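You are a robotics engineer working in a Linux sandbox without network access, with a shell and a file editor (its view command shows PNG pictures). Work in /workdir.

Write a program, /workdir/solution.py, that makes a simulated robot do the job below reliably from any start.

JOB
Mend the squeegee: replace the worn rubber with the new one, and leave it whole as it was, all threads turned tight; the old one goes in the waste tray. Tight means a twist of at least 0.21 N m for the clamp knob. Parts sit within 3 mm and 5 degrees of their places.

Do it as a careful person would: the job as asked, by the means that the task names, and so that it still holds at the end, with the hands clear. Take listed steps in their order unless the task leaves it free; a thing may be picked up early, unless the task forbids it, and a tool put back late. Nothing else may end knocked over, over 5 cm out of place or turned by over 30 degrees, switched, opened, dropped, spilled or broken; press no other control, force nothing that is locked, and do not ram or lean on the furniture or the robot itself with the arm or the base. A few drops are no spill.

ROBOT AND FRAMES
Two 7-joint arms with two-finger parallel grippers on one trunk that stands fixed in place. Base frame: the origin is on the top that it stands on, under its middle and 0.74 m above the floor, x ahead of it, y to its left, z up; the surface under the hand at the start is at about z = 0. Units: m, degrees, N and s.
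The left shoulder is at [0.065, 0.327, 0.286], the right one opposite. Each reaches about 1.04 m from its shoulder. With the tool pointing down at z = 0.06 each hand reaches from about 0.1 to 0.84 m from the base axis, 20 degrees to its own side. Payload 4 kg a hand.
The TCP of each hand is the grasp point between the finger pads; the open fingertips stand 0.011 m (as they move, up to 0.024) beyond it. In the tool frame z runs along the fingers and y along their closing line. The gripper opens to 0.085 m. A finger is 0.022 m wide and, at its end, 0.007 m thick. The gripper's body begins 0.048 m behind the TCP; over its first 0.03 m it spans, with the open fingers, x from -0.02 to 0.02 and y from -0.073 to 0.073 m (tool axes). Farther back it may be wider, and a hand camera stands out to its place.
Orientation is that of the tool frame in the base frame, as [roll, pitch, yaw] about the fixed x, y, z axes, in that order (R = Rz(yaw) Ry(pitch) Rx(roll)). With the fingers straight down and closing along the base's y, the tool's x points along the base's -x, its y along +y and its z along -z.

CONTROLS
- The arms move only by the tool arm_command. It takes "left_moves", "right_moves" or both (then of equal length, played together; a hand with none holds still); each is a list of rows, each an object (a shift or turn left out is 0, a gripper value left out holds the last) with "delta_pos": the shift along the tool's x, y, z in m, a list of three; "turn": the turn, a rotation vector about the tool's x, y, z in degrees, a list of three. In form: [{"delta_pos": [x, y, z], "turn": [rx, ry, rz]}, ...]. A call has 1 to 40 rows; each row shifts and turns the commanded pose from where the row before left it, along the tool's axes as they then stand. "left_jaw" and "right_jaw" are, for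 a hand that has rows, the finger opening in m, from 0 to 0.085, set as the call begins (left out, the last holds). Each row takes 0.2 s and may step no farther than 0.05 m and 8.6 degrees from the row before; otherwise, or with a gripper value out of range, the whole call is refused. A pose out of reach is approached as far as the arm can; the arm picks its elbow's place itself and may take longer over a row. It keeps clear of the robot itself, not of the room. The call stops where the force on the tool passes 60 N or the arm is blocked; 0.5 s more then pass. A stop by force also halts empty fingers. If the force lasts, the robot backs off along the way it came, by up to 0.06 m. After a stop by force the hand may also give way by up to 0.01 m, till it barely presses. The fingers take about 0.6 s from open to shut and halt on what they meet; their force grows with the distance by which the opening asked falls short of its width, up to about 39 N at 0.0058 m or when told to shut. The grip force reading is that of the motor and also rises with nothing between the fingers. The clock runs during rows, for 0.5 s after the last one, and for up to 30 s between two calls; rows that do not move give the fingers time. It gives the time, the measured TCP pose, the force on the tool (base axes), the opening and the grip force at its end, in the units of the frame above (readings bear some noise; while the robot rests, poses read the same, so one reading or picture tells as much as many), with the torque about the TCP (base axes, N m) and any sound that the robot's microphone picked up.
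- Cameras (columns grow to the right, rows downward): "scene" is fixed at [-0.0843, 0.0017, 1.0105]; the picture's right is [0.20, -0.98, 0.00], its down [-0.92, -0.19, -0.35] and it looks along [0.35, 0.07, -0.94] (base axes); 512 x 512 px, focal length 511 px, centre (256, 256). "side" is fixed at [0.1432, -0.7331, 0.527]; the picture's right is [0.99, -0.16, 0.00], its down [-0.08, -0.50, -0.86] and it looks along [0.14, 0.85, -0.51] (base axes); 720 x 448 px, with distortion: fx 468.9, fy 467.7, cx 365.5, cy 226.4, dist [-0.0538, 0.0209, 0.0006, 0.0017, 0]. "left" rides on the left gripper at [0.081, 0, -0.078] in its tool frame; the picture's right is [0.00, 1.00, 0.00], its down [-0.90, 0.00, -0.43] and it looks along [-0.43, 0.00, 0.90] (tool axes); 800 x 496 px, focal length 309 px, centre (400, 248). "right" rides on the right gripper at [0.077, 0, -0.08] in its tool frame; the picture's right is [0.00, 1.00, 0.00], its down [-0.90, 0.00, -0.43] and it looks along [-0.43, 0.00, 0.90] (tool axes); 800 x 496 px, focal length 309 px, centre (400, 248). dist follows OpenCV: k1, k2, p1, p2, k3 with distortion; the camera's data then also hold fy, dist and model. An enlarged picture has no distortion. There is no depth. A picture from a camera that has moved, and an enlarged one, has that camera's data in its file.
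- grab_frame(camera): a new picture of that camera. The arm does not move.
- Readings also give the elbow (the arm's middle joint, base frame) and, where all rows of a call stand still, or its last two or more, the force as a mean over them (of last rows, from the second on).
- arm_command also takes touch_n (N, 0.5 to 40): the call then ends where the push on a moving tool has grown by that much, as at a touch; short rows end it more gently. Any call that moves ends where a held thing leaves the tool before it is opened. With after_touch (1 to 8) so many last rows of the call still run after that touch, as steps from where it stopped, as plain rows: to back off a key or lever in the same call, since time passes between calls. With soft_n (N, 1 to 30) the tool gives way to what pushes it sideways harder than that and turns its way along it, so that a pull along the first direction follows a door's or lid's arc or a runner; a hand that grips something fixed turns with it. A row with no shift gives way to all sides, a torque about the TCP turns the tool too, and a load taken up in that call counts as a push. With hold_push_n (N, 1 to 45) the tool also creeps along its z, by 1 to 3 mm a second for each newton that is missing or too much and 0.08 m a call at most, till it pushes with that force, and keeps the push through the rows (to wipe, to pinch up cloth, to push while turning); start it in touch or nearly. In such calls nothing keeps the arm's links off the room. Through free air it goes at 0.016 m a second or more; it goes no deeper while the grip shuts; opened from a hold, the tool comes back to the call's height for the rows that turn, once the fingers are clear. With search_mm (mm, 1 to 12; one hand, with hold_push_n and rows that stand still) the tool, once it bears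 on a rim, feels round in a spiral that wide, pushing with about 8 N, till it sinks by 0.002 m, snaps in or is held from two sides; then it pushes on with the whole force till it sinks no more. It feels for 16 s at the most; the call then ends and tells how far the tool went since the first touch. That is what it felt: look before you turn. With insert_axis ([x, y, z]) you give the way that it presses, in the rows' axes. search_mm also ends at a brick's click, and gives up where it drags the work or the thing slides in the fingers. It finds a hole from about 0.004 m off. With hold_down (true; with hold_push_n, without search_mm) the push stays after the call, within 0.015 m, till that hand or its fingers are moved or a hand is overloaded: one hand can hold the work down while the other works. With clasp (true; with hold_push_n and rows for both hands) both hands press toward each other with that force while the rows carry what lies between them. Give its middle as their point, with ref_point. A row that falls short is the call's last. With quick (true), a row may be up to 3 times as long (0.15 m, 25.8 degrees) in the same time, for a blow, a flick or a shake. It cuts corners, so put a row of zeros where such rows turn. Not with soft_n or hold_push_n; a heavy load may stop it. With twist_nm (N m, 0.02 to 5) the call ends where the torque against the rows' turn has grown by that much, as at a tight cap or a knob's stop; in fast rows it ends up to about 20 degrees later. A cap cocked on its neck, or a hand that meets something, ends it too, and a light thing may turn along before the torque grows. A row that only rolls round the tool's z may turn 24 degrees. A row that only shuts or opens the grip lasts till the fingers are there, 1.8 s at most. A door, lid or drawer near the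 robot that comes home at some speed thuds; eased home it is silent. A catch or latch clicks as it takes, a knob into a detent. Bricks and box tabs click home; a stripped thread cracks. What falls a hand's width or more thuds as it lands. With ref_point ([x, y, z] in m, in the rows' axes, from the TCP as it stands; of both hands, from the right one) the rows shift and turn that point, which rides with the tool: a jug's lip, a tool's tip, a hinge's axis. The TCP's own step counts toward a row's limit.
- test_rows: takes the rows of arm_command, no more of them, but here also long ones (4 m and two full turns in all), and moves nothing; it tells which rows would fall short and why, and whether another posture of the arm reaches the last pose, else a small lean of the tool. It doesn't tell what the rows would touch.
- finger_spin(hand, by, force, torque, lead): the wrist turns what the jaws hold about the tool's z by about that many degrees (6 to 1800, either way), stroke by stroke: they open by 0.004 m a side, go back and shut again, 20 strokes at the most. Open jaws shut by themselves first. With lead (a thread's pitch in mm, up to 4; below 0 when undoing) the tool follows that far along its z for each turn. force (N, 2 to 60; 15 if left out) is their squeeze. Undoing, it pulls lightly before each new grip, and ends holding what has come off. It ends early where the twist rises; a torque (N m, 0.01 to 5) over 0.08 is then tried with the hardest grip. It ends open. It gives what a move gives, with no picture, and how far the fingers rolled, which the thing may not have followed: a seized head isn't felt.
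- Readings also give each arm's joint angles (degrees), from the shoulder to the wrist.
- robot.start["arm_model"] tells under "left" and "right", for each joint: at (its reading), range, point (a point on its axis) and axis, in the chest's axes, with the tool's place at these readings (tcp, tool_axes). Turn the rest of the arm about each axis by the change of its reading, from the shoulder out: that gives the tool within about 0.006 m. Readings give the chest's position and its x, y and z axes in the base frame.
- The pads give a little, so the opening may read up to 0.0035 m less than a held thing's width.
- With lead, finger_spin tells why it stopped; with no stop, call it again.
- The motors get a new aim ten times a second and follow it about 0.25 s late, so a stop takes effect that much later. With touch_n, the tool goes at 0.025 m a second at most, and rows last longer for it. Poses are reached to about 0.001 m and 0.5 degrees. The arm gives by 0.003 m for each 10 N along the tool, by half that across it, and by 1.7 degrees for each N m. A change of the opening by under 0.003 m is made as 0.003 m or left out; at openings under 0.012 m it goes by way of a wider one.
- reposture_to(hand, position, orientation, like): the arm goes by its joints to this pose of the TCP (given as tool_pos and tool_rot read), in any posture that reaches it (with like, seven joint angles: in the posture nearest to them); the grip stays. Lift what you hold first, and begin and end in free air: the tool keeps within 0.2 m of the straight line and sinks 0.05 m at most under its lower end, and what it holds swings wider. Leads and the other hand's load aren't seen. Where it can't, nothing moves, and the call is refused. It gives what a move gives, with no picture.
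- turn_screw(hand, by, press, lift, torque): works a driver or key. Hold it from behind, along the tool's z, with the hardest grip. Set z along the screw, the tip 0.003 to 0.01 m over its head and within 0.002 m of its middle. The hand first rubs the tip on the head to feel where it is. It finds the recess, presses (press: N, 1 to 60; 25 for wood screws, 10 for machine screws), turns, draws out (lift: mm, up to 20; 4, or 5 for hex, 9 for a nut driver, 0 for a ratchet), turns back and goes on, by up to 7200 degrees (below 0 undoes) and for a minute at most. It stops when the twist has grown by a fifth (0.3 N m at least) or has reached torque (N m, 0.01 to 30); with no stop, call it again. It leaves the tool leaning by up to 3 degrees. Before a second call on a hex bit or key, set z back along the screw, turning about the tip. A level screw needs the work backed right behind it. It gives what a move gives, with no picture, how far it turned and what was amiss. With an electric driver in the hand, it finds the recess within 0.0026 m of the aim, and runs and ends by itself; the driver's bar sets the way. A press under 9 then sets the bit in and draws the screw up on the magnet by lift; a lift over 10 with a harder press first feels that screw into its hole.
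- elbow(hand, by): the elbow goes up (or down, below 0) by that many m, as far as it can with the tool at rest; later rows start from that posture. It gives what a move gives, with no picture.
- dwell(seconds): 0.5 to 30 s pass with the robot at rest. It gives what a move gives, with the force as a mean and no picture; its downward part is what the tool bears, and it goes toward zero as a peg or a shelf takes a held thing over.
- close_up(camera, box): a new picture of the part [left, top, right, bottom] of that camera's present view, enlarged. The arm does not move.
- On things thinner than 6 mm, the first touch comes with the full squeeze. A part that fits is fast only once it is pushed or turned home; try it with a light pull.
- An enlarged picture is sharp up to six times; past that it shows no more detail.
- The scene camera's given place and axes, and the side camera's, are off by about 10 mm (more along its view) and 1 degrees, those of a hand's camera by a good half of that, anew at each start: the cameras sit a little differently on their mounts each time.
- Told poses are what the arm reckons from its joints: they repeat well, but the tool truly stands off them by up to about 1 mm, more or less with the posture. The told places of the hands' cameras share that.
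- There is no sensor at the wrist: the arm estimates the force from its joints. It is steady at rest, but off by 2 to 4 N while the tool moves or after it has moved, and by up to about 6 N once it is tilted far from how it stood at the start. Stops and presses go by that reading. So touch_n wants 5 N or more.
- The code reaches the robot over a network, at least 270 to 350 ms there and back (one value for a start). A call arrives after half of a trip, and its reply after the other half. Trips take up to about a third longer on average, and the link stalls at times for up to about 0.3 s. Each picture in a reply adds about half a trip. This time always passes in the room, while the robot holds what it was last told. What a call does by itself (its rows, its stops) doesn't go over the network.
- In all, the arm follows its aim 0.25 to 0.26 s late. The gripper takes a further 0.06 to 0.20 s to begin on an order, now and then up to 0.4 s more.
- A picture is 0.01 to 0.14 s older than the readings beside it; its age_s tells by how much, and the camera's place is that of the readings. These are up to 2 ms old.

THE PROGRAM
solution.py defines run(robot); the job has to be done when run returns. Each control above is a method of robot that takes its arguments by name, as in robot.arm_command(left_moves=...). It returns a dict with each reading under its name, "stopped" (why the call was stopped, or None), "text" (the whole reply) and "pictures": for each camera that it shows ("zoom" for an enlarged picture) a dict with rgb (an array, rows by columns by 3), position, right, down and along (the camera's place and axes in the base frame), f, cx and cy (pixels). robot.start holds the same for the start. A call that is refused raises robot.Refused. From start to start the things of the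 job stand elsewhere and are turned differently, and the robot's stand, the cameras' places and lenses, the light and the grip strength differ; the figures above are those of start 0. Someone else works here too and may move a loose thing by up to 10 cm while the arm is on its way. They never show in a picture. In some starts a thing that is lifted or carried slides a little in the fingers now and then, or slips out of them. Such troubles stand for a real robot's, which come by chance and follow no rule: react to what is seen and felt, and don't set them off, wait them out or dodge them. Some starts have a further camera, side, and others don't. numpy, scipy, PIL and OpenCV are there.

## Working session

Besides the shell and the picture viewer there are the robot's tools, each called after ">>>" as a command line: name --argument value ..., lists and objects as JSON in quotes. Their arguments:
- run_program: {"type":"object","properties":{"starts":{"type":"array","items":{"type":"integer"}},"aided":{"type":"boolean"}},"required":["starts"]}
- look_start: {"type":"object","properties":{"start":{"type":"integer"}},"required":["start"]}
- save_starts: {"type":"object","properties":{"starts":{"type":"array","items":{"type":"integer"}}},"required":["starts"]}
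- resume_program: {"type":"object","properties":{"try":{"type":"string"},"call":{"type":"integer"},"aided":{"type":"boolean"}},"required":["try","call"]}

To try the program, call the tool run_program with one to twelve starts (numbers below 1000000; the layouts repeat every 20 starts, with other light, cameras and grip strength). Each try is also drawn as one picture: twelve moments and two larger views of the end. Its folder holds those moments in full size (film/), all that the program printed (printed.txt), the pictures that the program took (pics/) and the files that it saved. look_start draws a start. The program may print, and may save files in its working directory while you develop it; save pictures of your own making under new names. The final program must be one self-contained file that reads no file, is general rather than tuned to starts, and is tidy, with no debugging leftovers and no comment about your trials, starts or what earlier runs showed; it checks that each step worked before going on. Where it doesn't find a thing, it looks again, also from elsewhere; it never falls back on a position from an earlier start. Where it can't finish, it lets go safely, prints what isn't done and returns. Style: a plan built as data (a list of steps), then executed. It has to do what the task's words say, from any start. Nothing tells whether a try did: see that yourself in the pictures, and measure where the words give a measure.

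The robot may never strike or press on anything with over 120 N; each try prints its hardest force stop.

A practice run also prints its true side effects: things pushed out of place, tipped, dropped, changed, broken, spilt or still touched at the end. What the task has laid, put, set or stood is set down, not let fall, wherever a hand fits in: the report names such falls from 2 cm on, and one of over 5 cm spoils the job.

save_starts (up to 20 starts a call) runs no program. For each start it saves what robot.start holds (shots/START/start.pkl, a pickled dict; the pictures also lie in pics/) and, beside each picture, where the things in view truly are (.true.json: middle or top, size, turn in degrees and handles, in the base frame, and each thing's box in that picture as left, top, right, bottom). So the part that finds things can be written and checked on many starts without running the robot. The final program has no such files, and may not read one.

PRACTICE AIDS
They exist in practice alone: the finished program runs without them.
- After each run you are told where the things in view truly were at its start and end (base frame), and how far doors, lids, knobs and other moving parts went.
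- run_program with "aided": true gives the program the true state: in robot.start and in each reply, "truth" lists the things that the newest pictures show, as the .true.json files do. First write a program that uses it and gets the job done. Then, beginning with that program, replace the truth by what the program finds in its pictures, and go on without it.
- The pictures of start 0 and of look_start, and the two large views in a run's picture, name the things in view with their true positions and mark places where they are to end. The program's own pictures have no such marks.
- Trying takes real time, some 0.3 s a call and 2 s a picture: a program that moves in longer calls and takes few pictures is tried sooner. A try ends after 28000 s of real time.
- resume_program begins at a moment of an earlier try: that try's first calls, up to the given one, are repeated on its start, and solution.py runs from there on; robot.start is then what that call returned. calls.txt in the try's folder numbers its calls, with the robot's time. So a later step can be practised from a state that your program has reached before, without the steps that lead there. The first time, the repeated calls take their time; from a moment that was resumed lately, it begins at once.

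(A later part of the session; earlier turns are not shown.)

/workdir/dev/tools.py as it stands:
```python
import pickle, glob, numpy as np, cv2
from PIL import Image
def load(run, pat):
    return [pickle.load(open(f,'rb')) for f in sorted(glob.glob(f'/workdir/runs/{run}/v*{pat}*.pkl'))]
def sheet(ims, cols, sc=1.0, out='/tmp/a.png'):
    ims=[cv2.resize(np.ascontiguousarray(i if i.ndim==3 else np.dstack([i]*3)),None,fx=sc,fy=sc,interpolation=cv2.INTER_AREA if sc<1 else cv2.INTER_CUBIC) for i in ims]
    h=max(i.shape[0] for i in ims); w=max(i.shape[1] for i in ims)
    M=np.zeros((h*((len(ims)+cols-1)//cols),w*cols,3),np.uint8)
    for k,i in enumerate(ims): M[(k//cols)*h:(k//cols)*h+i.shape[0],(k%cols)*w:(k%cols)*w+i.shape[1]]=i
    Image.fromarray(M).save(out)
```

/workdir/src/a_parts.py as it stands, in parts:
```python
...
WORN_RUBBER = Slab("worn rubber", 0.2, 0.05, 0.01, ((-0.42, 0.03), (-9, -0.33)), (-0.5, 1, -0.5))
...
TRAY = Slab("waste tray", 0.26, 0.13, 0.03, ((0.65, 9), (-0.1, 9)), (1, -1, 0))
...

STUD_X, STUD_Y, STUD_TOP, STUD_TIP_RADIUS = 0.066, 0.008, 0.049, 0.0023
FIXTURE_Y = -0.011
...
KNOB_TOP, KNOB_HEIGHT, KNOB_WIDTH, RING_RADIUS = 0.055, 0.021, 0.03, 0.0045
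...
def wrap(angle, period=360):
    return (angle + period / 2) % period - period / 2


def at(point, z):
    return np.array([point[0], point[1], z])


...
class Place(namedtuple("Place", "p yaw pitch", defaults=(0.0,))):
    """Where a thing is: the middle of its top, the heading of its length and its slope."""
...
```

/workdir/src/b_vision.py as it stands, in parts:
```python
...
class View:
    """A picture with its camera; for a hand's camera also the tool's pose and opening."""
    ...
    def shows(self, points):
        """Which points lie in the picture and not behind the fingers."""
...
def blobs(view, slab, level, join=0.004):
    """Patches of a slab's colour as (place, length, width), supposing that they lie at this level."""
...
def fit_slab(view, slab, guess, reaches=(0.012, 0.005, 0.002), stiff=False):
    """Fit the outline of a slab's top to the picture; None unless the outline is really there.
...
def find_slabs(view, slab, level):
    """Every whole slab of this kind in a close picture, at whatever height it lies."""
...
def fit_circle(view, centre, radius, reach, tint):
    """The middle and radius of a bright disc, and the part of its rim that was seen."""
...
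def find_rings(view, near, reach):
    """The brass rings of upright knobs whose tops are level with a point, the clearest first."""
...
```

View /workdir/start0/pics/000_scene.png

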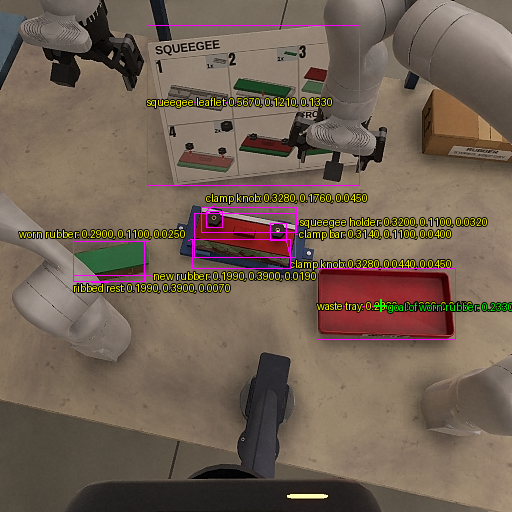

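```bash
cd /workdir; ls runs/009_start0 | head -70; cat summ.py; python3 summ.py 2>/dev/null | head -60; cat dev/v0.py | head -120
```

```text
calls.txt
film
film.png
pics
printed.txt
solution.py
v000_cal.pkl
v001_cal.pkl
v002_cal.pkl
v003_cal.pkl
v004_cal.pkl
v005_cal.pkl
v006_cal.pkl
v007_cal.pkl
v008_cal.pkl
v009_cal.pkl
v010_knob_on.pkl
v011_knob_held.pkl
v012_knob_on.pkl
v013_knob_held.pkl
v014_no_knobs.pkl
v015_before_clamp.pkl
v016_near_clamp.pkl
v017_held_clamp.pkl
v018_over_clamp.pkl
v019_after_clamp.pkl
v020_before_worn.pkl
v021_near_worn.pkl
v022_held_worn.pkl
v023_over_worn.pkl
v024_after_worn.pkl
v025_before_new.pkl
v026_near_new.pkl
v027_held_new.pkl
v028_over_new.pkl
v029_after_new.pkl
v030_before_clamp.pkl
v031_near_clamp.pkl
v032_held_clamp.pkl
v033_over_clamp.pkl
v034_after_clamp.pkl
v035_stud.pkl
v036_knob_lies.pkl
v037_knob_over.pkl
v038_knob_down.pkl
v039_stud.pkl
v040_knob_lies.pkl
v041_knob_over.pkl
v042_knob_down.pkl
import pickle, json, glob
for s in range(20):
    d=pickle.load(open(f'shots/{s}/start.pkl','rb'))
    print('==',s,list(d['pictures']),'L',d['left_tool_pos'],d['left_tool_rot'],'R',d['right_tool_pos'],d['right_tool_rot'],d['chest position'],d['pictures']['scene']['position'],d['pictures']['scene']['f'],d['pictures']['left']['f'])
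    seen={}
    for f in sorted(glob.glob(f'shots/{s}/pics/*.true.json')):
        for t in json.load(open(f))['things']:
            k=(t['name'],tuple(t.get('centre',t.get('top'))))
            seen[k]=t
    for k in sorted(seen):
        t=seen[k]
        print('   ',k[0],k[1],t['size'],t['yaw'],t.get('foot_top_z'))
== 0 ['scene', 'right', 'left', 'side'] L [0.4098, 0.3574, 0.3339] [180.0, 0.0, 180.0] R [0.375, -0.0268, 0.2713] [-180.0, 0.0, -180.0] [0.0001, -0.0001, 0.2858] [-0.0843  0.0017  1.0105] 510.8 308.9
    clamp bar (0.314, 0.11, 0.04) [0.2, 0.057, 0.021] -90.0 [0.029, 0.05]
    clamp knob (0.328, 0.044, 0.045) [0.031, 0.03, 0.021] -90.0 [0.034, 0.055]
    clamp knob (0.328, 0.176, 0.045) [0.031, 0.03, 0.021] -90.0 [0.034, 0.055]
    new rubber (0.199, 0.39, 0.019) [0.2, 0.05, 0.01] -66.0 [0.014, 0.024]
    ribbed rest (0.199, 0.39, 0.007) [0.17, 0.07, 0.014] -66.0 [0.0, 0.014]
    squeegee holder (0.32, 0.11, 0.032) [0.2, 0.07, 0.035] -90.0 [0.014, 0.049]
    squeegee leaflet (0.567, 0.121, 0.133) [0.42, 0.193, 0.265] -71.0 [0.0, 0.265]
    waste (0.233, -0.19, 0.004) [0.254, 0.124] -80.0 None
    waste tray (0.233, -0.19, 0.015) [0.26, 0.13, 0.03] -80.0 [0.0, 0.03]
    worn rubber (0.29, 0.11, 0.025) [0.2, 0.05, 0.01] -90.0 [0.02, 0.029]
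== 1 ['scene', 'right', 'left', 'side'] L [0.4216, 0.183, 0.3393] [-180.0, 0.0, 179.9] R [0.4802, -0.2553, 0.3397] [180.0, 0.0, 180.0] [0.0001, -0.0001, 0.2859] [ 0.0315 -0.0476  1.0893] 510.9 308.9
    carton (0.72, -0.45, 0.04) [0.24, 0.12, 0.08] -85.0 [0.0, 0.08]
    clamp bar (0.364, 0.01, 0.04) [0.2, 0.057, 0.021] -90.0 [0.029, 0.05]
    clamp knob (0.378, -0.056, 0.045) [0.031, 0.03, 0.021] -90.0 [0.034, 0.055]
    clamp knob (0.378, 0.076, 0.045) [0.031, 0.03, 0.021] -90.0 [0.034, 0.055]
    new rubber (0.316, 0.317, 0.019) [0.2, 0.05, 0.01] -113.0 [0.014, 0.024]
    ribbed rest (0.316, 0.317, 0.007) [0.17, 0.07, 0.014] -113.0 [0.0, 0.014]
    squeegee holder (0.37, 0.01, 0.032) [0.2, 0.07, 0.035] -90.0 [0.014, 0.049]
    squeegee leaflet (0.612, -0.05, 0.133) [0.42, 0.193, 0.265] -101.0 [0.0, 0.265]
    waste (0.355, -0.339, 0.004) [0.254, 0.124] -109.0 None
    waste tray (0.355, -0.339, 0.015) [0.26, 0.13, 0.03] -109.0 [0.0, 0.03]
    worn rubber (0.34, 0.01, 0.025) [0.2, 0.05, 0.01] -90.0 [0.02, 0.029]
== 2 ['scene', 'right', 'left', 'side'] L [0.4904, 0.3519, 0.2939] [-180.0, 0.0, -180.0] R [0.4417, -0.1271, 0.3349] [180.0, 0.0, -180.0] [0.0001, 0.0001, 0.2857] [-0.0778  0.057   1.0789] 625.2 308.9
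    clamp bar (0.314, 0.06, 0.04) [0.2, 0.057, 0.021] -90.0 [0.029, 0.05]
    clamp knob (0.328, -0.006, 0.045) [0.031, 0.03, 0.021] -90.0 [0.034, 0.055]
    clamp knob (0.328, 0.126, 0.045) [0.031, 0.03, 0.021] -90.0 [0.034, 0.055]
    new rubber (0.231, 0.309, 0.019) [0.2, 0.05, 0.01] -112.0 [0.014, 0.024]
    ribbed rest (0.231, 0.309, 0.007) [0.17, 0.07, 0.014] -112.0 [0.0, 0.014]
    squeegee holder (0.32, 0.06, 0.032) [0.2, 0.07, 0.035] -90.0 [0.014, 0.049]
    squeegee leaflet (0.543, 0.152, 0.133) [0.42, 0.193, 0.265] -91.0 [0.0, 0.265]
    waste (0.391, -0.296, 0.004) [0.254, 0.124] -85.0 None
    waste tray (0.391, -0.296, 0.015) [0.26, 0.13, 0.03] -85.0 [0.0, 0.03]
    worn rubber (0.29, 0.06, 0.025) [0.2, 0.05, 0.01] -90.0 [0.02, 0.029]
== 3 ['scene', 'right', 'left', 'side'] L [0.4918, 0.3892, 0.3434] [-180.0, 0.0, -179.9] R [0.5355, -0.0876, 0.2648] [180.0, 0.1, -180.0] [-0.0001, 0.0, 0.2857] [0.3123 0.0323 1.1045] 537.1 308.9
    carton (0.72, -0.35, 0.04) [0.24, 0.12, 0.08] -85.0 [0.0, 0.08]
    clamp bar (0.364, 0.11, 0.04) [0.2, 0.057, 0.021] -90.0 [0.029, 0.05]
    clamp knob (0.378, 0.044, 0.045) [0.031, 0.03, 0.021] -90.0 [0.034, 0.055]
    clamp knob (0.378, 0.176, 0.045) [0.031, 0.03, 0.021] -90.0 [0.034, 0.055]
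    new rubber (0.308, 0.435, 0.019) [0.2, 0.05, 0.01] -79.0 [0.014, 0.024]
    ribbed rest (0.308, 0.435, 0.007) [0.17, 0.07, 0.014] -79.0 [0.0, 0.014]
    squeegee holder (0.37, 0.11, 0.032) [0.2, 0.07, 0.035] -90.0 [0.014, 0.049]
    squeegee leaflet (0.576, 0.003, 0.133) [0.42, 0.193, 0.265] -91.0 [0.0, 0.265]
    waste (0.249, -0.219, 0.004) [0.254, 0.124] -96.0 None
    waste tray (0.249, -0.219, 0.015) [0.26, 0.13, 0.03] -96.0 [0.0, 0.03]
    worn rubber (0.34, 0.11, 0.025) [0.2, 0.05, 0.01] -90.0 [0.02, 0.029]
== 4 ['scene', 'right', 'left', 'side'] L [0.4432, 0.122, 0.3409] [-180.0, 0.0, 180.0] R [0.4606, -0.2901, 0.347] [180.0, 0.1, 179.9] [0.0002, 0.0, 0.2859] [ 0.0199 -0.2168  1.0848] 480.2 308.9
    clamp bar (0.364, -0.04, 0.04) [0.2, 0.057, 0.021] -90.0 [0.029, 0.05]
    clamp knob (0.378, -0.106, 0.045) [0.031, 0.03, 0.021] -90.0 [0.034, 0.055]
    clamp knob (0.378, 0.026, 0.045) [0.031, 0.03, 0.021] -90.0 [0.034, 0.055]
    new rubber (0.392, 0.301, 0.019) [0.2, 0.05, 0.01] -54.0 [0.014, 0.024]
    ribbed rest (0.392, 0.301, 0.007) [0.17, 0.07, 0.014] -54.0 [0.0, 0.014]
    squeegee holder (0.37, -0.04, 0.032) [0.2, 0.07, 0.035] -90.0 [0.014, 0.049]
    squeegee leaflet (0.582, -0.104, 0.133) [0.42, 0.193, 0.265] -99.0 [0.0, 0.265]
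    waste (0.286, -0.376, 0.004) [0.254, 0.124] -58.0 None
    waste tray (0.286, -0.376, 0.015) [0.26, 0.13, 0.03] -58.0 [0.0, 0.03]
    worn rubber (0.34, -0.04, 0.025) [0.2, 0.05, 0.01] -90.0 [0.02, 0.029]
== 5 ['scene', 'right', 'left', 'side'] L [0.4256, 0.1743, 0.3353] [180.0, 0.0, 180.0] R [0.4261, -0.1729, 0.3376] [179.9, 0.1, 180.0] [-0.0, 0.0, 0.2858] [ 0.048  -0.1013  1.0622] 508.4 308.9
    clamp bar (0.364, 0.01, 0.04) [0.2, 0.057, 0.021] -90.0 [0.029, 0.05]
    clamp knob (0.378, -0.056, 0.045) [0.031, 0.03, 0.021] -90.0 [0.034, 0.055]
import cv2, numpy as np
from scipy.ndimage import gaussian_filter1d
from scipy.optimize import least_squares
from scipy.spatial.transform import Rotation as Rot
UP = np.array([0., 0., 1.])
def unit(a): return np.array([np.cos(np.radians(a)), np.sin(np.radians(a)), 0.])
def at(p, z): return np.array([p[0], p[1], z])
def turned(yaw, pitch=0., roll=0.): return Rot.from_euler('ZYX', [yaw, pitch, roll], degrees=True).as_matrix()
class View:
    def __init__(s, pic, fix=np.zeros(6)):
        s.rgb = pic['rgb'].astype(np.float32)
        s.f, s.centre = pic['f'], np.array([pic['cx'], pic['cy']]) - 0.5
        s.told = (Rot.from_matrix(np.array([pic['right'], pic['down'], pic['along']]).T).as_matrix(), np.array(pic['position']))
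        s.correct(fix)
    def correct(s, fix):
        s.axes = s.told[0] @ Rot.from_rotvec(fix[:3]).as_matrix()
        s.eye = s.told[1] + s.told[0] @ fix[3:]
    def pixel(s, X):
        v = (X - s.eye) @ s.axes
        return s.centre + s.f * v[..., :2] / np.maximum(v[..., 2:], 1e-3)
    def ray(s, uv):
        v = (np.asarray(uv) - s.centre) / s.f
        return np.concatenate([v, np.ones_like(v[..., :1])], -1) @ s.axes.T
    def on_level(s, uv, z):
        d = s.ray(uv); return s.eye + d * (z - s.eye[2]) / d[..., 2:]
    def sample(s, X):
        uv = s.pixel(X).astype(np.float32)
        return cv2.remap(s.rgb, uv[..., 0], uv[..., 1], cv2.INTER_LINEAR)
def grid(c, yaw, hx, hy, res):
    x = np.arange(-hx, hx + res / 2, res); y = np.arange(hy, -hy - res / 2, -res)
    return c + x[None, :, None] * unit(yaw) + y[:, None, None] * unit(yaw + 90)
def ring(v, c, reach):
    res = 0.0004; G = grid(c, 0, reach + 0.012, reach + 0.012, res); im = v.sample(G)
    brass = (np.minimum(im[..., 0], im[..., 1]) - im[..., 2])
    r = np.hypot(*np.mgrid[-27:28, -27:28]) * res
    a = ((r > .0032) & (r < .0044)).astype(np.float32); b = ((r > .006) & (r < .0108)).astype(np.float32)
    s = cv2.filter2D(brass, -1, a / a.sum()) - cv2.filter2D(np.abs(brass), -1, b / b.sum()) * 2
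    i = np.unravel_index(s.argmax(), s.shape); c = G[i]
    th = np.arange(0, 360, 7.5); N = np.array([unit(t) for t in th]); rr = np.arange(.0033, .0062, .00005)
    for k in range(2):
        X = c + N[:, None] * rr[None, :, None]; pr = v.sample(X) @ np.array([.6, .4, 0], np.float32)
        g = -gaussian_filter1d(pr, 3, axis=1, order=1, mode='nearest'); w = np.maximum(g - 0.6 * g.max(1, keepdims=True), 0)
        rad = (w * rr).sum(1) / (w.sum(1) + 1e-9)
        sol = least_squares(lambda q: (N[:, :2] @ q[:2] + q[2] - rad) * 1e4, [0, 0, .0045], loss='cauchy', x_scale=1e-3)
        c = c + [sol.x[0], sol.x[1], 0]
    return c, sol.x[2], s.max(), np.std(sol.fun) / 10
def calibrate(views, guess):
    fix = np.zeros(6); pts = np.array(guess)
    obs = []
    for v in views:
        for k in range(2):
            c, r, sc, e = ring(v, pts[k], 0.02)
            if sc > 8: obs.append((v, k, v.pixel(c)))
    def res(q):
        out = []
        for v, k, uv in obs:
            v.correct(q[:6]); out.append((v.on_level(uv, .055)[:2] - q[6 + 2 * k:8 + 2 * k]) / 0.0003)
        return np.r_[np.concatenate(out), q[:3] / 0.012, q[3:6] / 0.006]
    sol = least_squares(res, np.r_[fix, pts[:, :2].ravel()], x_scale=1e-3)
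    cov = np.linalg.inv(sol.jac.T @ sol.jac)
    return sol.x[:6], sol.x[6:].reshape(2, 2), sol.fun[:-6] * 0.3, np.sqrt(np.diag(cov)), len(obs)
```

```bash
cd /workdir/dev; python3 -c "
from tools import *
ims=[]
for t in ('v011','v017','v018','v021','v022','v023','v027','v028','v032','v033','v036','v037'):
    x=pickle.load(open(glob.glob(f'/workdir/runs/009_start0/{t}*.pkl')[0],'rb')); ims.append(x['pic']['rgb']); print(t,x['p'],x['w'],x['pic']['f'],x['pic']['rgb'].shape)
sheet(ims,3,0.7)
"; cat ../runs/009_start0/printed.txt | cut -c1-300 | head -80
```

```text
v011 [0.3281 0.0433 0.0822] 0.03 766.0 (496, 800, 3)
v017 [0.3141 0.1086 0.0901] 0.014 308.9 (496, 800, 3)
v018 [0.1951 0.2097 0.0592] 0.014 308.9 (496, 800, 3)
v021 [0.2899 0.1087 0.0778] 0.0664 308.9 (496, 800, 3)
v022 [0.2907 0.1089 0.0906] 0.048 308.9 (496, 800, 3)
v023 [ 0.234 -0.19   0.06 ] 0.048 308.9 (496, 800, 3)
v027 [0.2035 0.3917 0.1478] 0.0 308.9 (496, 800, 3)
v028 [0.3066 0.0853 0.0677] 0.0 308.9 (496, 800, 3)
v032 [0.1936 0.2109 0.0847] 0.014 308.9 (496, 800, 3)
v033 [0.3139 0.1101 0.0856] 0.014 308.9 (496, 800, 3)
v036 [0.1949 0.0517 0.1008] 0.0504 308.9 (496, 800, 3)
v037 [0.3282 0.0439 0.0836] 0.03 766.0 (496, 800, 3)
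unscrewed 176.5 [0.3291 0.0444 0.0689] (array([0.329, 0.044, 0.05 ]), 153.0, 0)
spin 187.0 [0.3279 0.0431 0.0695] 29.5 fingers rolled: -120.0 | strokes: 2 (array([0.329, 0.043, 0.051]), -87.0, 0)
spin 198.6 [0.3281 0.0432 0.0747] 30.099999999999994 fingers rolled: -120.0 | strokes: 2 | stopped: it has come off its thread and is still held (array([0.328, 0.043, 0.056]), 33.0, 0)
  held clamp knob 200.6 [0.3281 0.0433 0.0822] [ 0.3 -0.1 19.2  0. ] [0.328, 0.043, 0.063] 33.0 0.03
laid at -0.0016000000000000007
unscrewed 322.6 [0.3277 0.1754 0.0693] (array([0.328, 0.175, 0.05 ]), 148.0, 0)
spin 333.5 [0.3275 0.1753 0.0701] 37.60000000000001 fingers rolled: -120.0 | strokes: 2 (array([0.328, 0.175, 0.051]), -92.0, 0)
spin 345.3 [0.3283 0.1749 0.0756] 37.800000000000026 fingers rolled: -120.0 | strokes: 2 | stopped: it has come off its thread and is still held (array([0.328, 0.175, 0.056]), 28.0, 0)
  held clamp knob 347.3 [0.328  0.1755 0.0813] [-0.3  0.4 19.3  0. ] [0.328, 0.176, 0.062] 28.0 0.0308
laid at -0.0011000000000000003
  held clamp bar 365.3 [0.3136 0.109  0.0612] [ 1.  -0.6 21.2  0. ] [0.313, 0.11, 0.04] -90.0 0.014
  SLID clamp bar 372.4 [0.1958 0.2102 0.0424] [ 0.6 -0.8 20.4  6. ] [0.195, 0.211, 0.022] -90.0 0.014
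laid at 0.0104
tray [ 0.233 -0.19   0.004] [ 0.233 -0.19   0.004]
  held worn rubber 386.2 [0.2904 0.1083 0.0434] [ 0.6 -0.4 18.4  0. ] [0.29, 0.109, 0.025] -90.0 0.048
  SLID worn rubber 387.6 [0.2907 0.1089 0.0906] [ 1.1  0.2 21.6  0. ] [0.291, 0.11, 0.069] -90.0 0.048
!! right 399.9 [ 0.233  -0.19    0.0205] -80.0 [ 0.2352 -0.1884  0.0328] [-179.5, 0.3, 100.2] [-8.8, 69.3, -85.5, 144.9, 80.6, 70.6, -33.4] right hand out of reach, approached as far as the arm can: row 2 (row 2: joint 4 at its end (1 is at the shoulder); short by 0.003 m and 0.0 degrees)
laid at 0.0063000000000000035
!! left 418.0 [0.199 0.39  0.12 ] 114.0 [0.2    0.3892 0.1562] [179.7, -0.2, -70.1] [-111.6, -23.0, -61.6, 144.9, -26.6, 50.1, 140.0] left hand out of reach, approached as far as the arm can: row 6 (row 6: joint 4 at its end (1 is at the shoulder); short by 0.036 m and 4.0 degrees)
!! left 419.5 [0.2    0.391  0.0715] 113.0 [0.2005 0.3899 0.1542] [179.6, -0.3, -70.1] [-112.0, -21.9, -62.9, 145.0, -26.2, 49.0, 139.0] left hand out of reach, approached as far as the arm can: row 1 (row 1: joint 4 at its end (1 is at the shoulder); short by 0.027 m and 0.0 degrees)
!! left 420.5 [0.2    0.391  0.0715] 113.0 [0.2007 0.3901 0.1533] [179.6, -0.3, -70.1] [-111.5, -20.9, -63.5, 145.1, -25.5, 48.1, 137.6] left hand out of reach, approached as far as the arm can: row 1 (row 1: joint 4 at its end (1 is at the shoulder); short by 0.026 m and 0.0 degrees)
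!! left 421.6 [0.2    0.391  0.0715] 113.0 [0.2018 0.3904 0.1514] [179.2, -0.2, -70.1] [-111.8, -19.3, -65.9, 144.9, -24.2, 46.8, 134.6] left hand out of reach, approached as far as the arm can: row 1 (row 1: joint 4 at its end (1 is at the shoulder); short by 0.026 m and 0.0 degrees)
!! left 423.1 [0.2    0.391  0.0365] 113.0 [0.2029 0.3906 0.1504] [179.1, -0.3, -70.1] [-111.6, -18.0, -67.0, 144.8, -23.2, 45.8, 132.6] left hand out of reach, approached as far as the arm can: row 1 (row 1: joint 4 at its end (1 is at the shoulder); short by 0.018 m and 0.0 degrees)
  held new rubber 424.9 [0.2029 0.3907 0.1503] [ -2.    0.6 131.3   0. ] [0.2, 0.391, 0.019] -67.0 0.0
!! left 426.1 [0.2   0.391 0.09 ] 113.0 [0.2035 0.3917 0.1478] [179.1, -0.2, -70.1] [-111.4, -16.0, -68.7, 145.0, -21.5, 43.9, 129.6] left hand out of reach, approached as far as the arm can: row 1 (row 1: joint 4 at its end (1 is at the shoulder); short by 0.013 m and 0.0 degrees)
  SLID new rubber 426.1 [0.2035 0.3917 0.1478] [ -1.    1.5 128.8   0. ] [0.2, 0.391, 0.019] -67.0 0.0
!! left 427.7 [0.2897 0.11   0.09  ] 90.0 [0.2081 0.3798 0.1469] [178.6, -0.1, -71.1] [-107.3, -14.6, -70.8, 144.8, -19.9, 43.2, 123.3] left hand out of reach, approached as far as the arm can: row 1 (row 1: joint 4 at its end (1 is at the shoulder); short by 0.025 m and 2.0 degrees)
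  SLID new rubber 427.7 [0.2081 0.3798 0.1469] [-13.4   0.9 127.9   0. ] [0.2, 0.391, 0.019] -67.0 0.0
!! left 430.9 [0.2897 0.11   0.0665] 90.0 [0.3712 0.1519 0.0661] [178.6, -0.2, -71.0] [-111.8, -46.7, -114.9, 119.7, -56.0, 54.1, 100.6] 
  SLID new rubber 430.9 [0.3712 0.1519 0.0661] [-282.    82.9   48.2    0. ] [0.2, 0.391, 0.019] -67.0 0.0
!! left 432.3 [0.2897 0.11   0.0665] 90.0 [0.3066 0.0853 0.0677] [178.7, -0.1, -71.0] [-95.6, -46.1, -113.5, 121.9, -56.8, 53.7, 87.5] 
  SLID new rubber 432.3 [0.3066 0.0853 0.0677] [-323.8    0.2   48.2    0. ] [0.2, 0.391, 0.019] -67.0 0.0
!! left 433.8 [0.2897 0.11   0.0505] 90.0 [0.2829 0.1023 0.0516] [178.6, -0.3, -71.0] [-95.4, -45.7, -115.1, 128.0, -61.1, 49.4, 92.9] 
  SLID new rubber 433.8 [0.2829 0.1023 0.0516] [-300.1  -16.4   30.6    0. ] [0.2, 0.391, 0.019] -67.0 0.0
  SLID new rubber 435.9 [0.2842 0.1063 0.044 ] [-296.7  -13.7   23.6    0. ] [0.2, 0.391, 0.019] -67.0 0.0
laid at 0.0014999999999999944
!! left 439.5 [0.2897 0.11   0.11  ] 90.0 [0.2861 0.1069 0.1093] [178.7, -0.1, -71.0] [-89.8, -39.7, -106.1, 124.6, -49.4, 55.7, 84.4] 
!! left 442.0 [0.2861 0.1069 0.33  ] 90.0 [0.2904 0.1096 0.3303] [178.7, -0.3, -71.0] [-69.8, -24.7, -80.6, 98.9, -25.3, 86.8, 63.0] 
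!! left 444.5 [0.33 0.42 0.33] 90 [0.2262 0.4157 0.3277] [178.6, -0.3, -71.0] [-54.6, -16.6, -18.0, 115.2, -5.0, 82.1, 109.0] 
!! right 448.9 [0.195 0.21  0.2  ] -90 [0.1922 0.2093 0.1976] [-179.7, 0.4, 90.2] [50.9, 49.4, -54.7, 70.2, 38.8, 79.3, -12.1] 
!! right 456.0 [0.194 0.211 0.032] -90.0 [0.1953 0.2111 0.0376] [180.0, 0.0, 90.0] [51.8, 60.6, -48.3, 80.3, 48.2, 60.7, -19.3] 
  held clamp bar 457.6 [0.1939 0.2129 0.0396] [ 0.1  0.1 19.6  5. ] [0.194, 0.213, 0.02] -90.0 0.014
!! right 459.1 [0.194 0.211 0.09 ] -90.0 [0.1936 0.2109 0.0847] [-179.7, 0.5, 90.4] [51.5, 57.0, -50.2, 77.9, 44.5, 66.2, -16.4] 
!! right 464.7 [0.314 0.11  0.069] -90.0 [0.3146 0.1119 0.0786] [179.7, 0.6, 89.9] [31.9, 53.8, -52.1, 89.5, 47.2, 61.2, -7.0] 
  SLID clamp bar 464.7 [0.3146 0.1119 0.0786] [ 0.3 -0.7 19.6  1. ] [0.314, 0.112, 0.059] -90.0 0.014
laid at 0.017700000000000007
  held clamp knob 481.3 [0.1948 0.0516 0.0318] [-0.  -0.6 20.8  0. ] [0.195, 0.051, 0.011] 32.0 0.03
knob at [0.3282 0.0434 0.072 ]
down [0.3291 0.0438 0.0669] (array([0.328, 0.044, 0.045]), 153.0, 0)
TQ [(-0.17, 147.0), (-0.22, 141.0), (-0.12, 135.0), (-0.04, 129.0), (-0.25, 123.0), (-0.1, 117.0), (-0.11, 111.0), (-0.19, 104.0), (-0.06, 98.0), (-0.02, 93.0), (-0.18, 87.0), (-0.12, 81.0), (-0.16, 75.0), (-0.02, 68.0), (-0.29, 63.0), (-0.19, 57.0), (-0.12, 50.0), (-0.06, 45.0), (-0.04, 39.0), (-0.
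  held clamp knob 689.0 [ 0.1948 -0.0207  0.031 ] [-1.5 -0.1 20.   0. ] [0.196, -0.02, 0.011] 29.0 0.0304
knob at [0.327  0.177  0.0793]
the right tool went since the first touch: [0.0005, -0.0011, -0.008] | stopped in row 3 (right hand): it sank and bears again, or is held from two sides; the commanded pose is now the measured one [0.3277 0.1761 0.0712]
down [0.3279 0.1757 0.0661] (array([0.327, 0.176, 0.045]), 148.0, 0)
TQ [(-0.11, 142.0), (-0.19, 136.0), (-0.2, 130.0), (-0.14, 124.0), (-0.09, 118.0), (-0.05, 112.0), (-0.13, 106.0), (-0.25, 100.0), (-0.14, 94.0), (-0.17, 88.0), (-0.04, 82.0), (-0.11, 75.0), (-0.15, 70.0), (-0.07, 63.0), (-0.19, 57.0), (-0.12, 51.0), (-0.24, 45.0), (-0.17, 39.0), (0.03, 33.0), (-0.0
!! right 889.5 [0.328 0.177 0.33 ] 37.536265202184026 [0.3298 0.1794 0.3297] [-179.9, -0.4, -142.4] [41.1, 53.8, -77.8, 44.5, 55.6, 107.9, 130.5] 
!! right 893.6 [ 0.33 -0.42  0.33] -90 [ 0.3294 -0.4213  0.3348] [-179.8, 0.4, 90.2] [-90.9, 31.5, -109.7, 103.0, 29.8, 89.2, 67.7] 
real 1000.1003782749176
```

View /tmp/a.png

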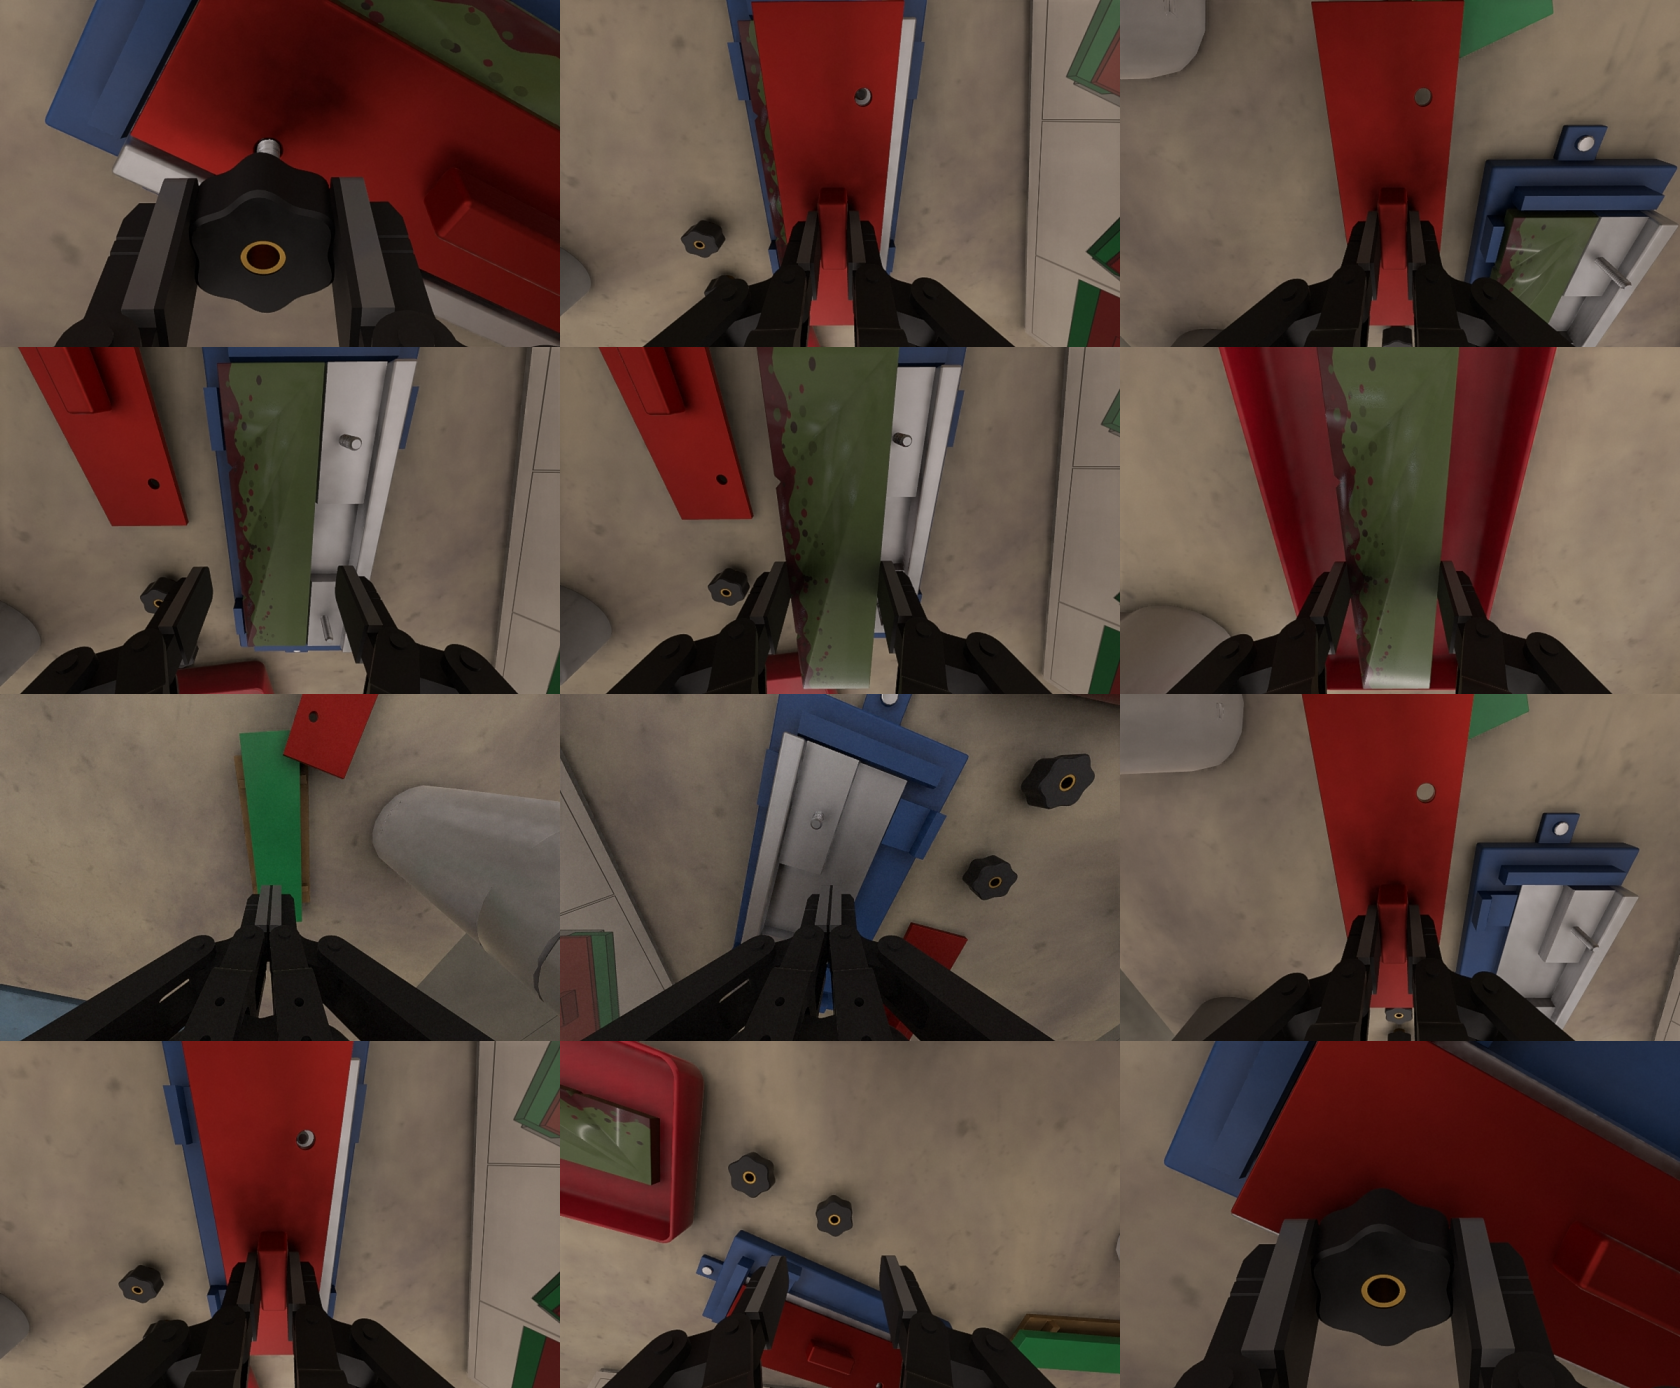

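```bash
cd /workdir/dev; sed -i 's/STUD_TIP_RADIUS = 0.066, 0.008, 0.049, 0.0023/STUD_TIP_RADIUS = 0.066, 0.008, 0.049, 0.00205/' ../src/a_parts.py; cat > t5.py <<'E'
from tools import *
import json, time
exec(open('../src/a_parts.py').read()+open('../src/b_vision.py').read())
np.set_printoptions(precision=1,suppress=True,linewidth=170)
F=pickle.load(open('fix.pkl','rb'))
def truth(x,n): return [t for t in x['truth'] if t['name']==n]
def V(x,run): return View(x['pic'],F[run,x['hand']],(x['p'],x['R'],x['w']))
for run in ('009_start0','009_start7'):
    for tag in ('cal','knob_on','knob_held','knob_lies','knob_over','knob_down'):
        for x in load(run,tag):
            v=V(x,run); o=[]
            for t in truth(x,'clamp knob'):
                g=np.array(t['centre'])+[0,0,.0103]
                if tag in('cal','knob_on'): g[2]=.055
                if tag=='knob_lies' and g[2]<.03: g[2]=.021
                if not v.shows(g): continue
                r=find_rings(v,g,0.01)
                if r:
                    c,rad,seen=fit_circle(v,r[0],RING_RADIUS,.0014,(.6,.4,0))
                    o.append((np.round((c-g)[:2]*1e3,1),round(rad*1e3,3),round(seen,2),round(float(np.linalg.norm(g-v.eye)/v.focal*1e3),2)))
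                else: o.append(None)
            print(run[-1],x['hand'],tag,o)
    W=WORN_RUBBER._replace(tint=(0,0,-1))
    for tag,lev in (('before_worn',.03),('near_worn',.03),('held_worn',.07),('after_worn',.014)):
        for x in load(run,tag):
            v=V(x,run); t=truth(x,W.name)[0]; top=t['centre'][2]+.005
            f=find_slabs(v,W,lev)+[fit_slab(v,W,Place(at(t['centre'],top),t['yaw']))]
            print(run[-1],tag,[p and ((p.p-at(t['centre'],top))*1e3, round(float(wrap(p.yaw-t['yaw'],180)),2), round(float(p.pitch),2)) for p in f],[(np.round((p.p-at(t['centre'],top))*1e3),round(l*1e3),round(w*1e3)) for p,l,w in blobs(v,W,top)])
    for tag in ('over_worn','after_worn'):
        for x in load(run,tag):
            v=V(x,run); t=truth(x,TRAY.name)[0]
            f=[fit_slab(v,TRAY,Place(at(t['centre'],.03),t['yaw']),stiff=True)]
            print(run[-1],tag,'tray',[p and ((p.p-at(t['centre'],.03))*1e3, round(float(wrap(p.yaw-t['yaw'],180)),2)) for p in f],[(np.round((p.p-at(t['centre'],.03))*1e3),round(l*1e3),round(w*1e3)) for p,l,w in blobs(v,TRAY,.03)])
E
python3 t5.py; python3 t3.py | grep -v "_clamp \[(array(\[.*\]), .*\] [0-9]" | tail -30
```

```text
0 left cal [(array([-0.5,  0.7]), np.float64(4.405), np.float64(1.0), 0.59), (array([-0.9,  1. ]), np.float64(4.479), np.float64(1.0), 0.5)]
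0 left cal [(array([-0.6,  0.6]), np.float64(4.331), np.float64(1.0), 0.42), (array([-0.9,  0.9]), np.float64(4.483), np.float64(1.0), 0.3)]
0 left cal [(array([-0.5,  0.5]), np.float64(4.377), np.float64(1.0), 0.48), (array([-0.9,  0.9]), np.float64(4.451), np.float64(1.0), 0.44)]
0 left cal [(array([-0.6,  0.7]), np.float64(4.515), np.float64(1.0), 0.5), (array([-0.9,  0.9]), np.float64(4.421), np.float64(1.0), 0.58)]
0 left cal [(array([-0.6,  0.8]), np.float64(4.486), np.float64(1.0), 0.31), (array([-0.9,  0.8]), np.float64(4.363), np.float64(1.0), 0.43)]
0 right cal [(array([-0.1, -0.1]), np.float64(4.504), np.float64(1.0), 0.47), (array([0.1, 0.1]), np.float64(4.438), np.float64(1.0), 0.56)]
0 right cal [(array([-0., -0.]), np.float64(4.475), np.float64(1.0), 0.28), (array([0.2, 0.2]), np.float64(4.353), np.float64(1.0), 0.42)]
0 right cal [(array([ 0. , -0.2]), np.float64(4.367), np.float64(1.0), 0.46), (array([ 0.3, -0. ]), np.float64(4.458), np.float64(1.0), 0.42)]
0 right cal [(array([ 0. , -0.1]), np.float64(4.436), np.float64(1.0), 0.56), (array([0.2, 0.2]), np.float64(4.5), np.float64(1.0), 0.47)]
0 right cal [(array([ 0., -0.]), np.float64(4.328), np.float64(1.0), 0.42), (array([0.3, 0.2]), np.float64(4.472), np.float64(1.0), 0.29)]
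0 right knob_on [(array([0.1, 0.1]), np.float64(4.383), np.float64(1.0), 0.15)]
0 right knob_on [(array([-0.1,  0.3]), np.float64(4.382), np.float64(1.0), 0.15)]
0 right knob_held [(array([ 0.5, -0. ]), np.float64(4.38), np.float64(1.0), 0.15)]
0 right knob_held [(array([ 0.7, -0.2]), np.float64(4.343), np.float64(1.0), 0.15)]
0 right knob_lies [(array([0.8, 0.5]), np.float64(4.441), np.float64(1.0), 0.55), (array([ 0.4, -0.6]), np.float64(4.5), np.float64(1.0), 0.55)]
0 right knob_lies [(array([0.5, 0.2]), np.float64(4.495), np.float64(1.0), 0.56)]
0 right knob_over [(array([ 0.2, -0.3]), np.float64(4.36), np.float64(1.0), 0.15)]
0 right knob_over [(array([-0.3, -0.2]), np.float64(4.327), np.float64(1.0), 0.15)]
0 right knob_down [(array([-0.5,  0.1]), np.float64(4.353), np.float64(1.0), 0.15)]
0 right knob_down [(array([0.6, 0.3]), np.float64(4.346), np.float64(1.0), 0.15)]
0 before_worn [(array([0.4, 1.8, 2.4]), 0.34, -1.6), (array([0.4, 1.8, 2.4]), 0.34, 1.6)] [(array([2., 1., 0.]), 197, 46)]
0 near_worn [(array([0.7, 1.4, 1.8]), 0.34, -1.06), (array([0.7, 1.3, 1.8]), 0.35, 1.11)] [(array([2., 1., 0.]), 197, 48)]
0 held_worn [None] [(array([ 5., 12.,  0.]), 173, 54)]
0 after_worn [None] [(array([3., 1., 0.]), 197, 43)]
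0 over_worn tray [None] [(array([ 51., -76.,   0.]), 104, 21), (array([-22., -87.,   0.]), 109, 30), (array([40., 35.,  0.]), 147, 37), (array([-45.,  22.,   0.]), 144, 47)]
0 after_worn tray [None] [(array([ 1., -8.,  0.]), 243, 130)]
7 right cal [(array([0.4, 0.4]), np.float64(4.598), np.float64(1.0), 0.5), (array([0.8, 0.1]), np.float64(4.628), np.float64(1.0), 0.59)]
7 right cal [(array([0.3, 0.2]), np.float64(4.546), np.float64(1.0), 0.31), (array([ 0.9, -0.1]), np.float64(4.512), np.float64(1.0), 0.44)]
7 right cal [(array([0.4, 0.2]), np.float64(4.492), np.float64(1.0), 0.48), (array([ 0.9, -0. ]), np.float64(4.574), np.float64(1.0), 0.45)]
7 right cal [(array([0.4, 0.3]), np.float64(4.553), np.float64(0.9), 0.59), (array([0.9, 0. ]), np.float64(4.632), np.float64(1.0), 0.5)]
7 right cal [(array([0.2, 0.2]), np.float64(4.467), np.float64(1.0), 0.44), (array([1., 0.]), np.float64(4.561), np.float64(1.0), 0.31)]
7 right knob_on [(array([ 0.5, -0.3]), np.float64(4.464), np.float64(1.0), 0.16)]
7 right knob_on [(array([ 0.9, -0.4]), np.float64(4.457), np.float64(1.0), 0.16)]
7 right knob_held [(array([ 0.1, -0.6]), np.float64(4.434), np.float64(1.0), 0.16)]
7 right knob_held [(array([ 1.1, -0.8]), np.float64(4.374), np.float64(1.0), 0.16)]
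7 right knob_lies [None, (array([0.5, 0.2]), np.float64(4.664), np.float64(0.94), 0.63)]
7 right knob_lies [None, None]
7 right knob_over [(array([ 0.4, -1. ]), np.float64(4.411), np.float64(1.0), 0.16)]
7 right knob_over [None]
7 right knob_down []
7 right knob_down []
7 before_worn [(array([3.2, 0.2, 3.2]), -0.11, -1.27), (array([3.2, 0.2, 3.2]), -0.11, -1.24)] [(array([2., 2., 0.]), 199, 45)]
7 near_worn [(array([ 3.1, -0.1,  2.9]), 0.07, 0.04), (array([ 3.1, -0.1,  2.9]), 0.07, 0.0)] [(array([2., 1., 0.]), 198, 48)]
7 held_worn [None] [(array([-4.,  5.,  0.]), 210, 61)]
7 after_worn [None] [(array([-17.,   5.,   0.]), 226, 54)]
7 over_worn tray [None] [(array([-241.,  349.,    0.]), 144, 62), (array([-64.,  26.,   0.]), 130, 120)]
7 after_worn tray [(array([ 1.6, -0.6, -0. ]), 0.32)] [(array([-220.,  335.,    0.]), 101, 38), (array([-62.,  26.,   0.]), 139, 130)]
0 held_clamp [] 0 0.01
0 held_clamp [] 5 0.02
0 over_clamp [] 0 0.02
0 over_clamp [] 5 0.01
0 before_new [(array([-0.4,  0.9, -1.6]), -0.13, 0.02)] 0 0.01
0 near_new [(array([-0.7,  0.9, -1.4]), -0.13, 0.18)] 0 0.01
0 held_new [(array([-0.7,  0.8, -1.8]), -0.15, 0.33)] 0 0.01
0 after_new [] 0 0.0
0 no_knobs [None]
0 before_clamp [(array([-0.1,  0.2]), np.float64(2.0)), (array([ 0.4, -0.1]), np.float64(2.08))]
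0 before_worn [(array([-0.6,  0.4]), np.float64(2.03)), (array([-0.2,  0.5]), np.float64(1.81))]
0 near_worn [(array([-0.3,  0.1]), np.float64(2.03)), (array([ 0.1, -0.2]), np.float64(1.86))]
0 after_new [(array([-0.8,  1.1]), np.float64(2.04))]
0 stud [(array([-1.4, -0.9]), np.float64(2.35))]
0 stud [(array([ 0.8, -0.3]), np.float64(2.03))]
7 before_new [(array([ 1.4,  0.2, -0.1]), -0.18, 0.23)] 0 0.01
7 near_new [(array([ 1.4,  0.2, -0.4]), -0.35, -0.29)] 0 0.01
7 held_new [(array([ 4.9, -0.3, -6.9]), 0.38, 10.19)] 10 0.02
7 after_new [(array([ 1.9,  0. , -0.7]), 0.07, -0.12)] 3 0.01
7 before_clamp [None, (array([ 1.3, -0.4]), np.float64(2.11))]
7 before_clamp [(array([0.7, 1.5]), np.float64(2.06))]
7 before_worn [(array([ 4.3, -0.7]), np.float64(1.56)), (array([ 1.5, -0.3]), np.float64(1.96))]
7 near_worn [(array([ 4.8, -1.3]), np.float64(2.21)), (array([ 1.3, -0.4]), np.float64(2.04))]
7 after_new [(array([1.1, 0.2]), np.float64(2.02))]
7 stud [None]
7 stud [None]
```

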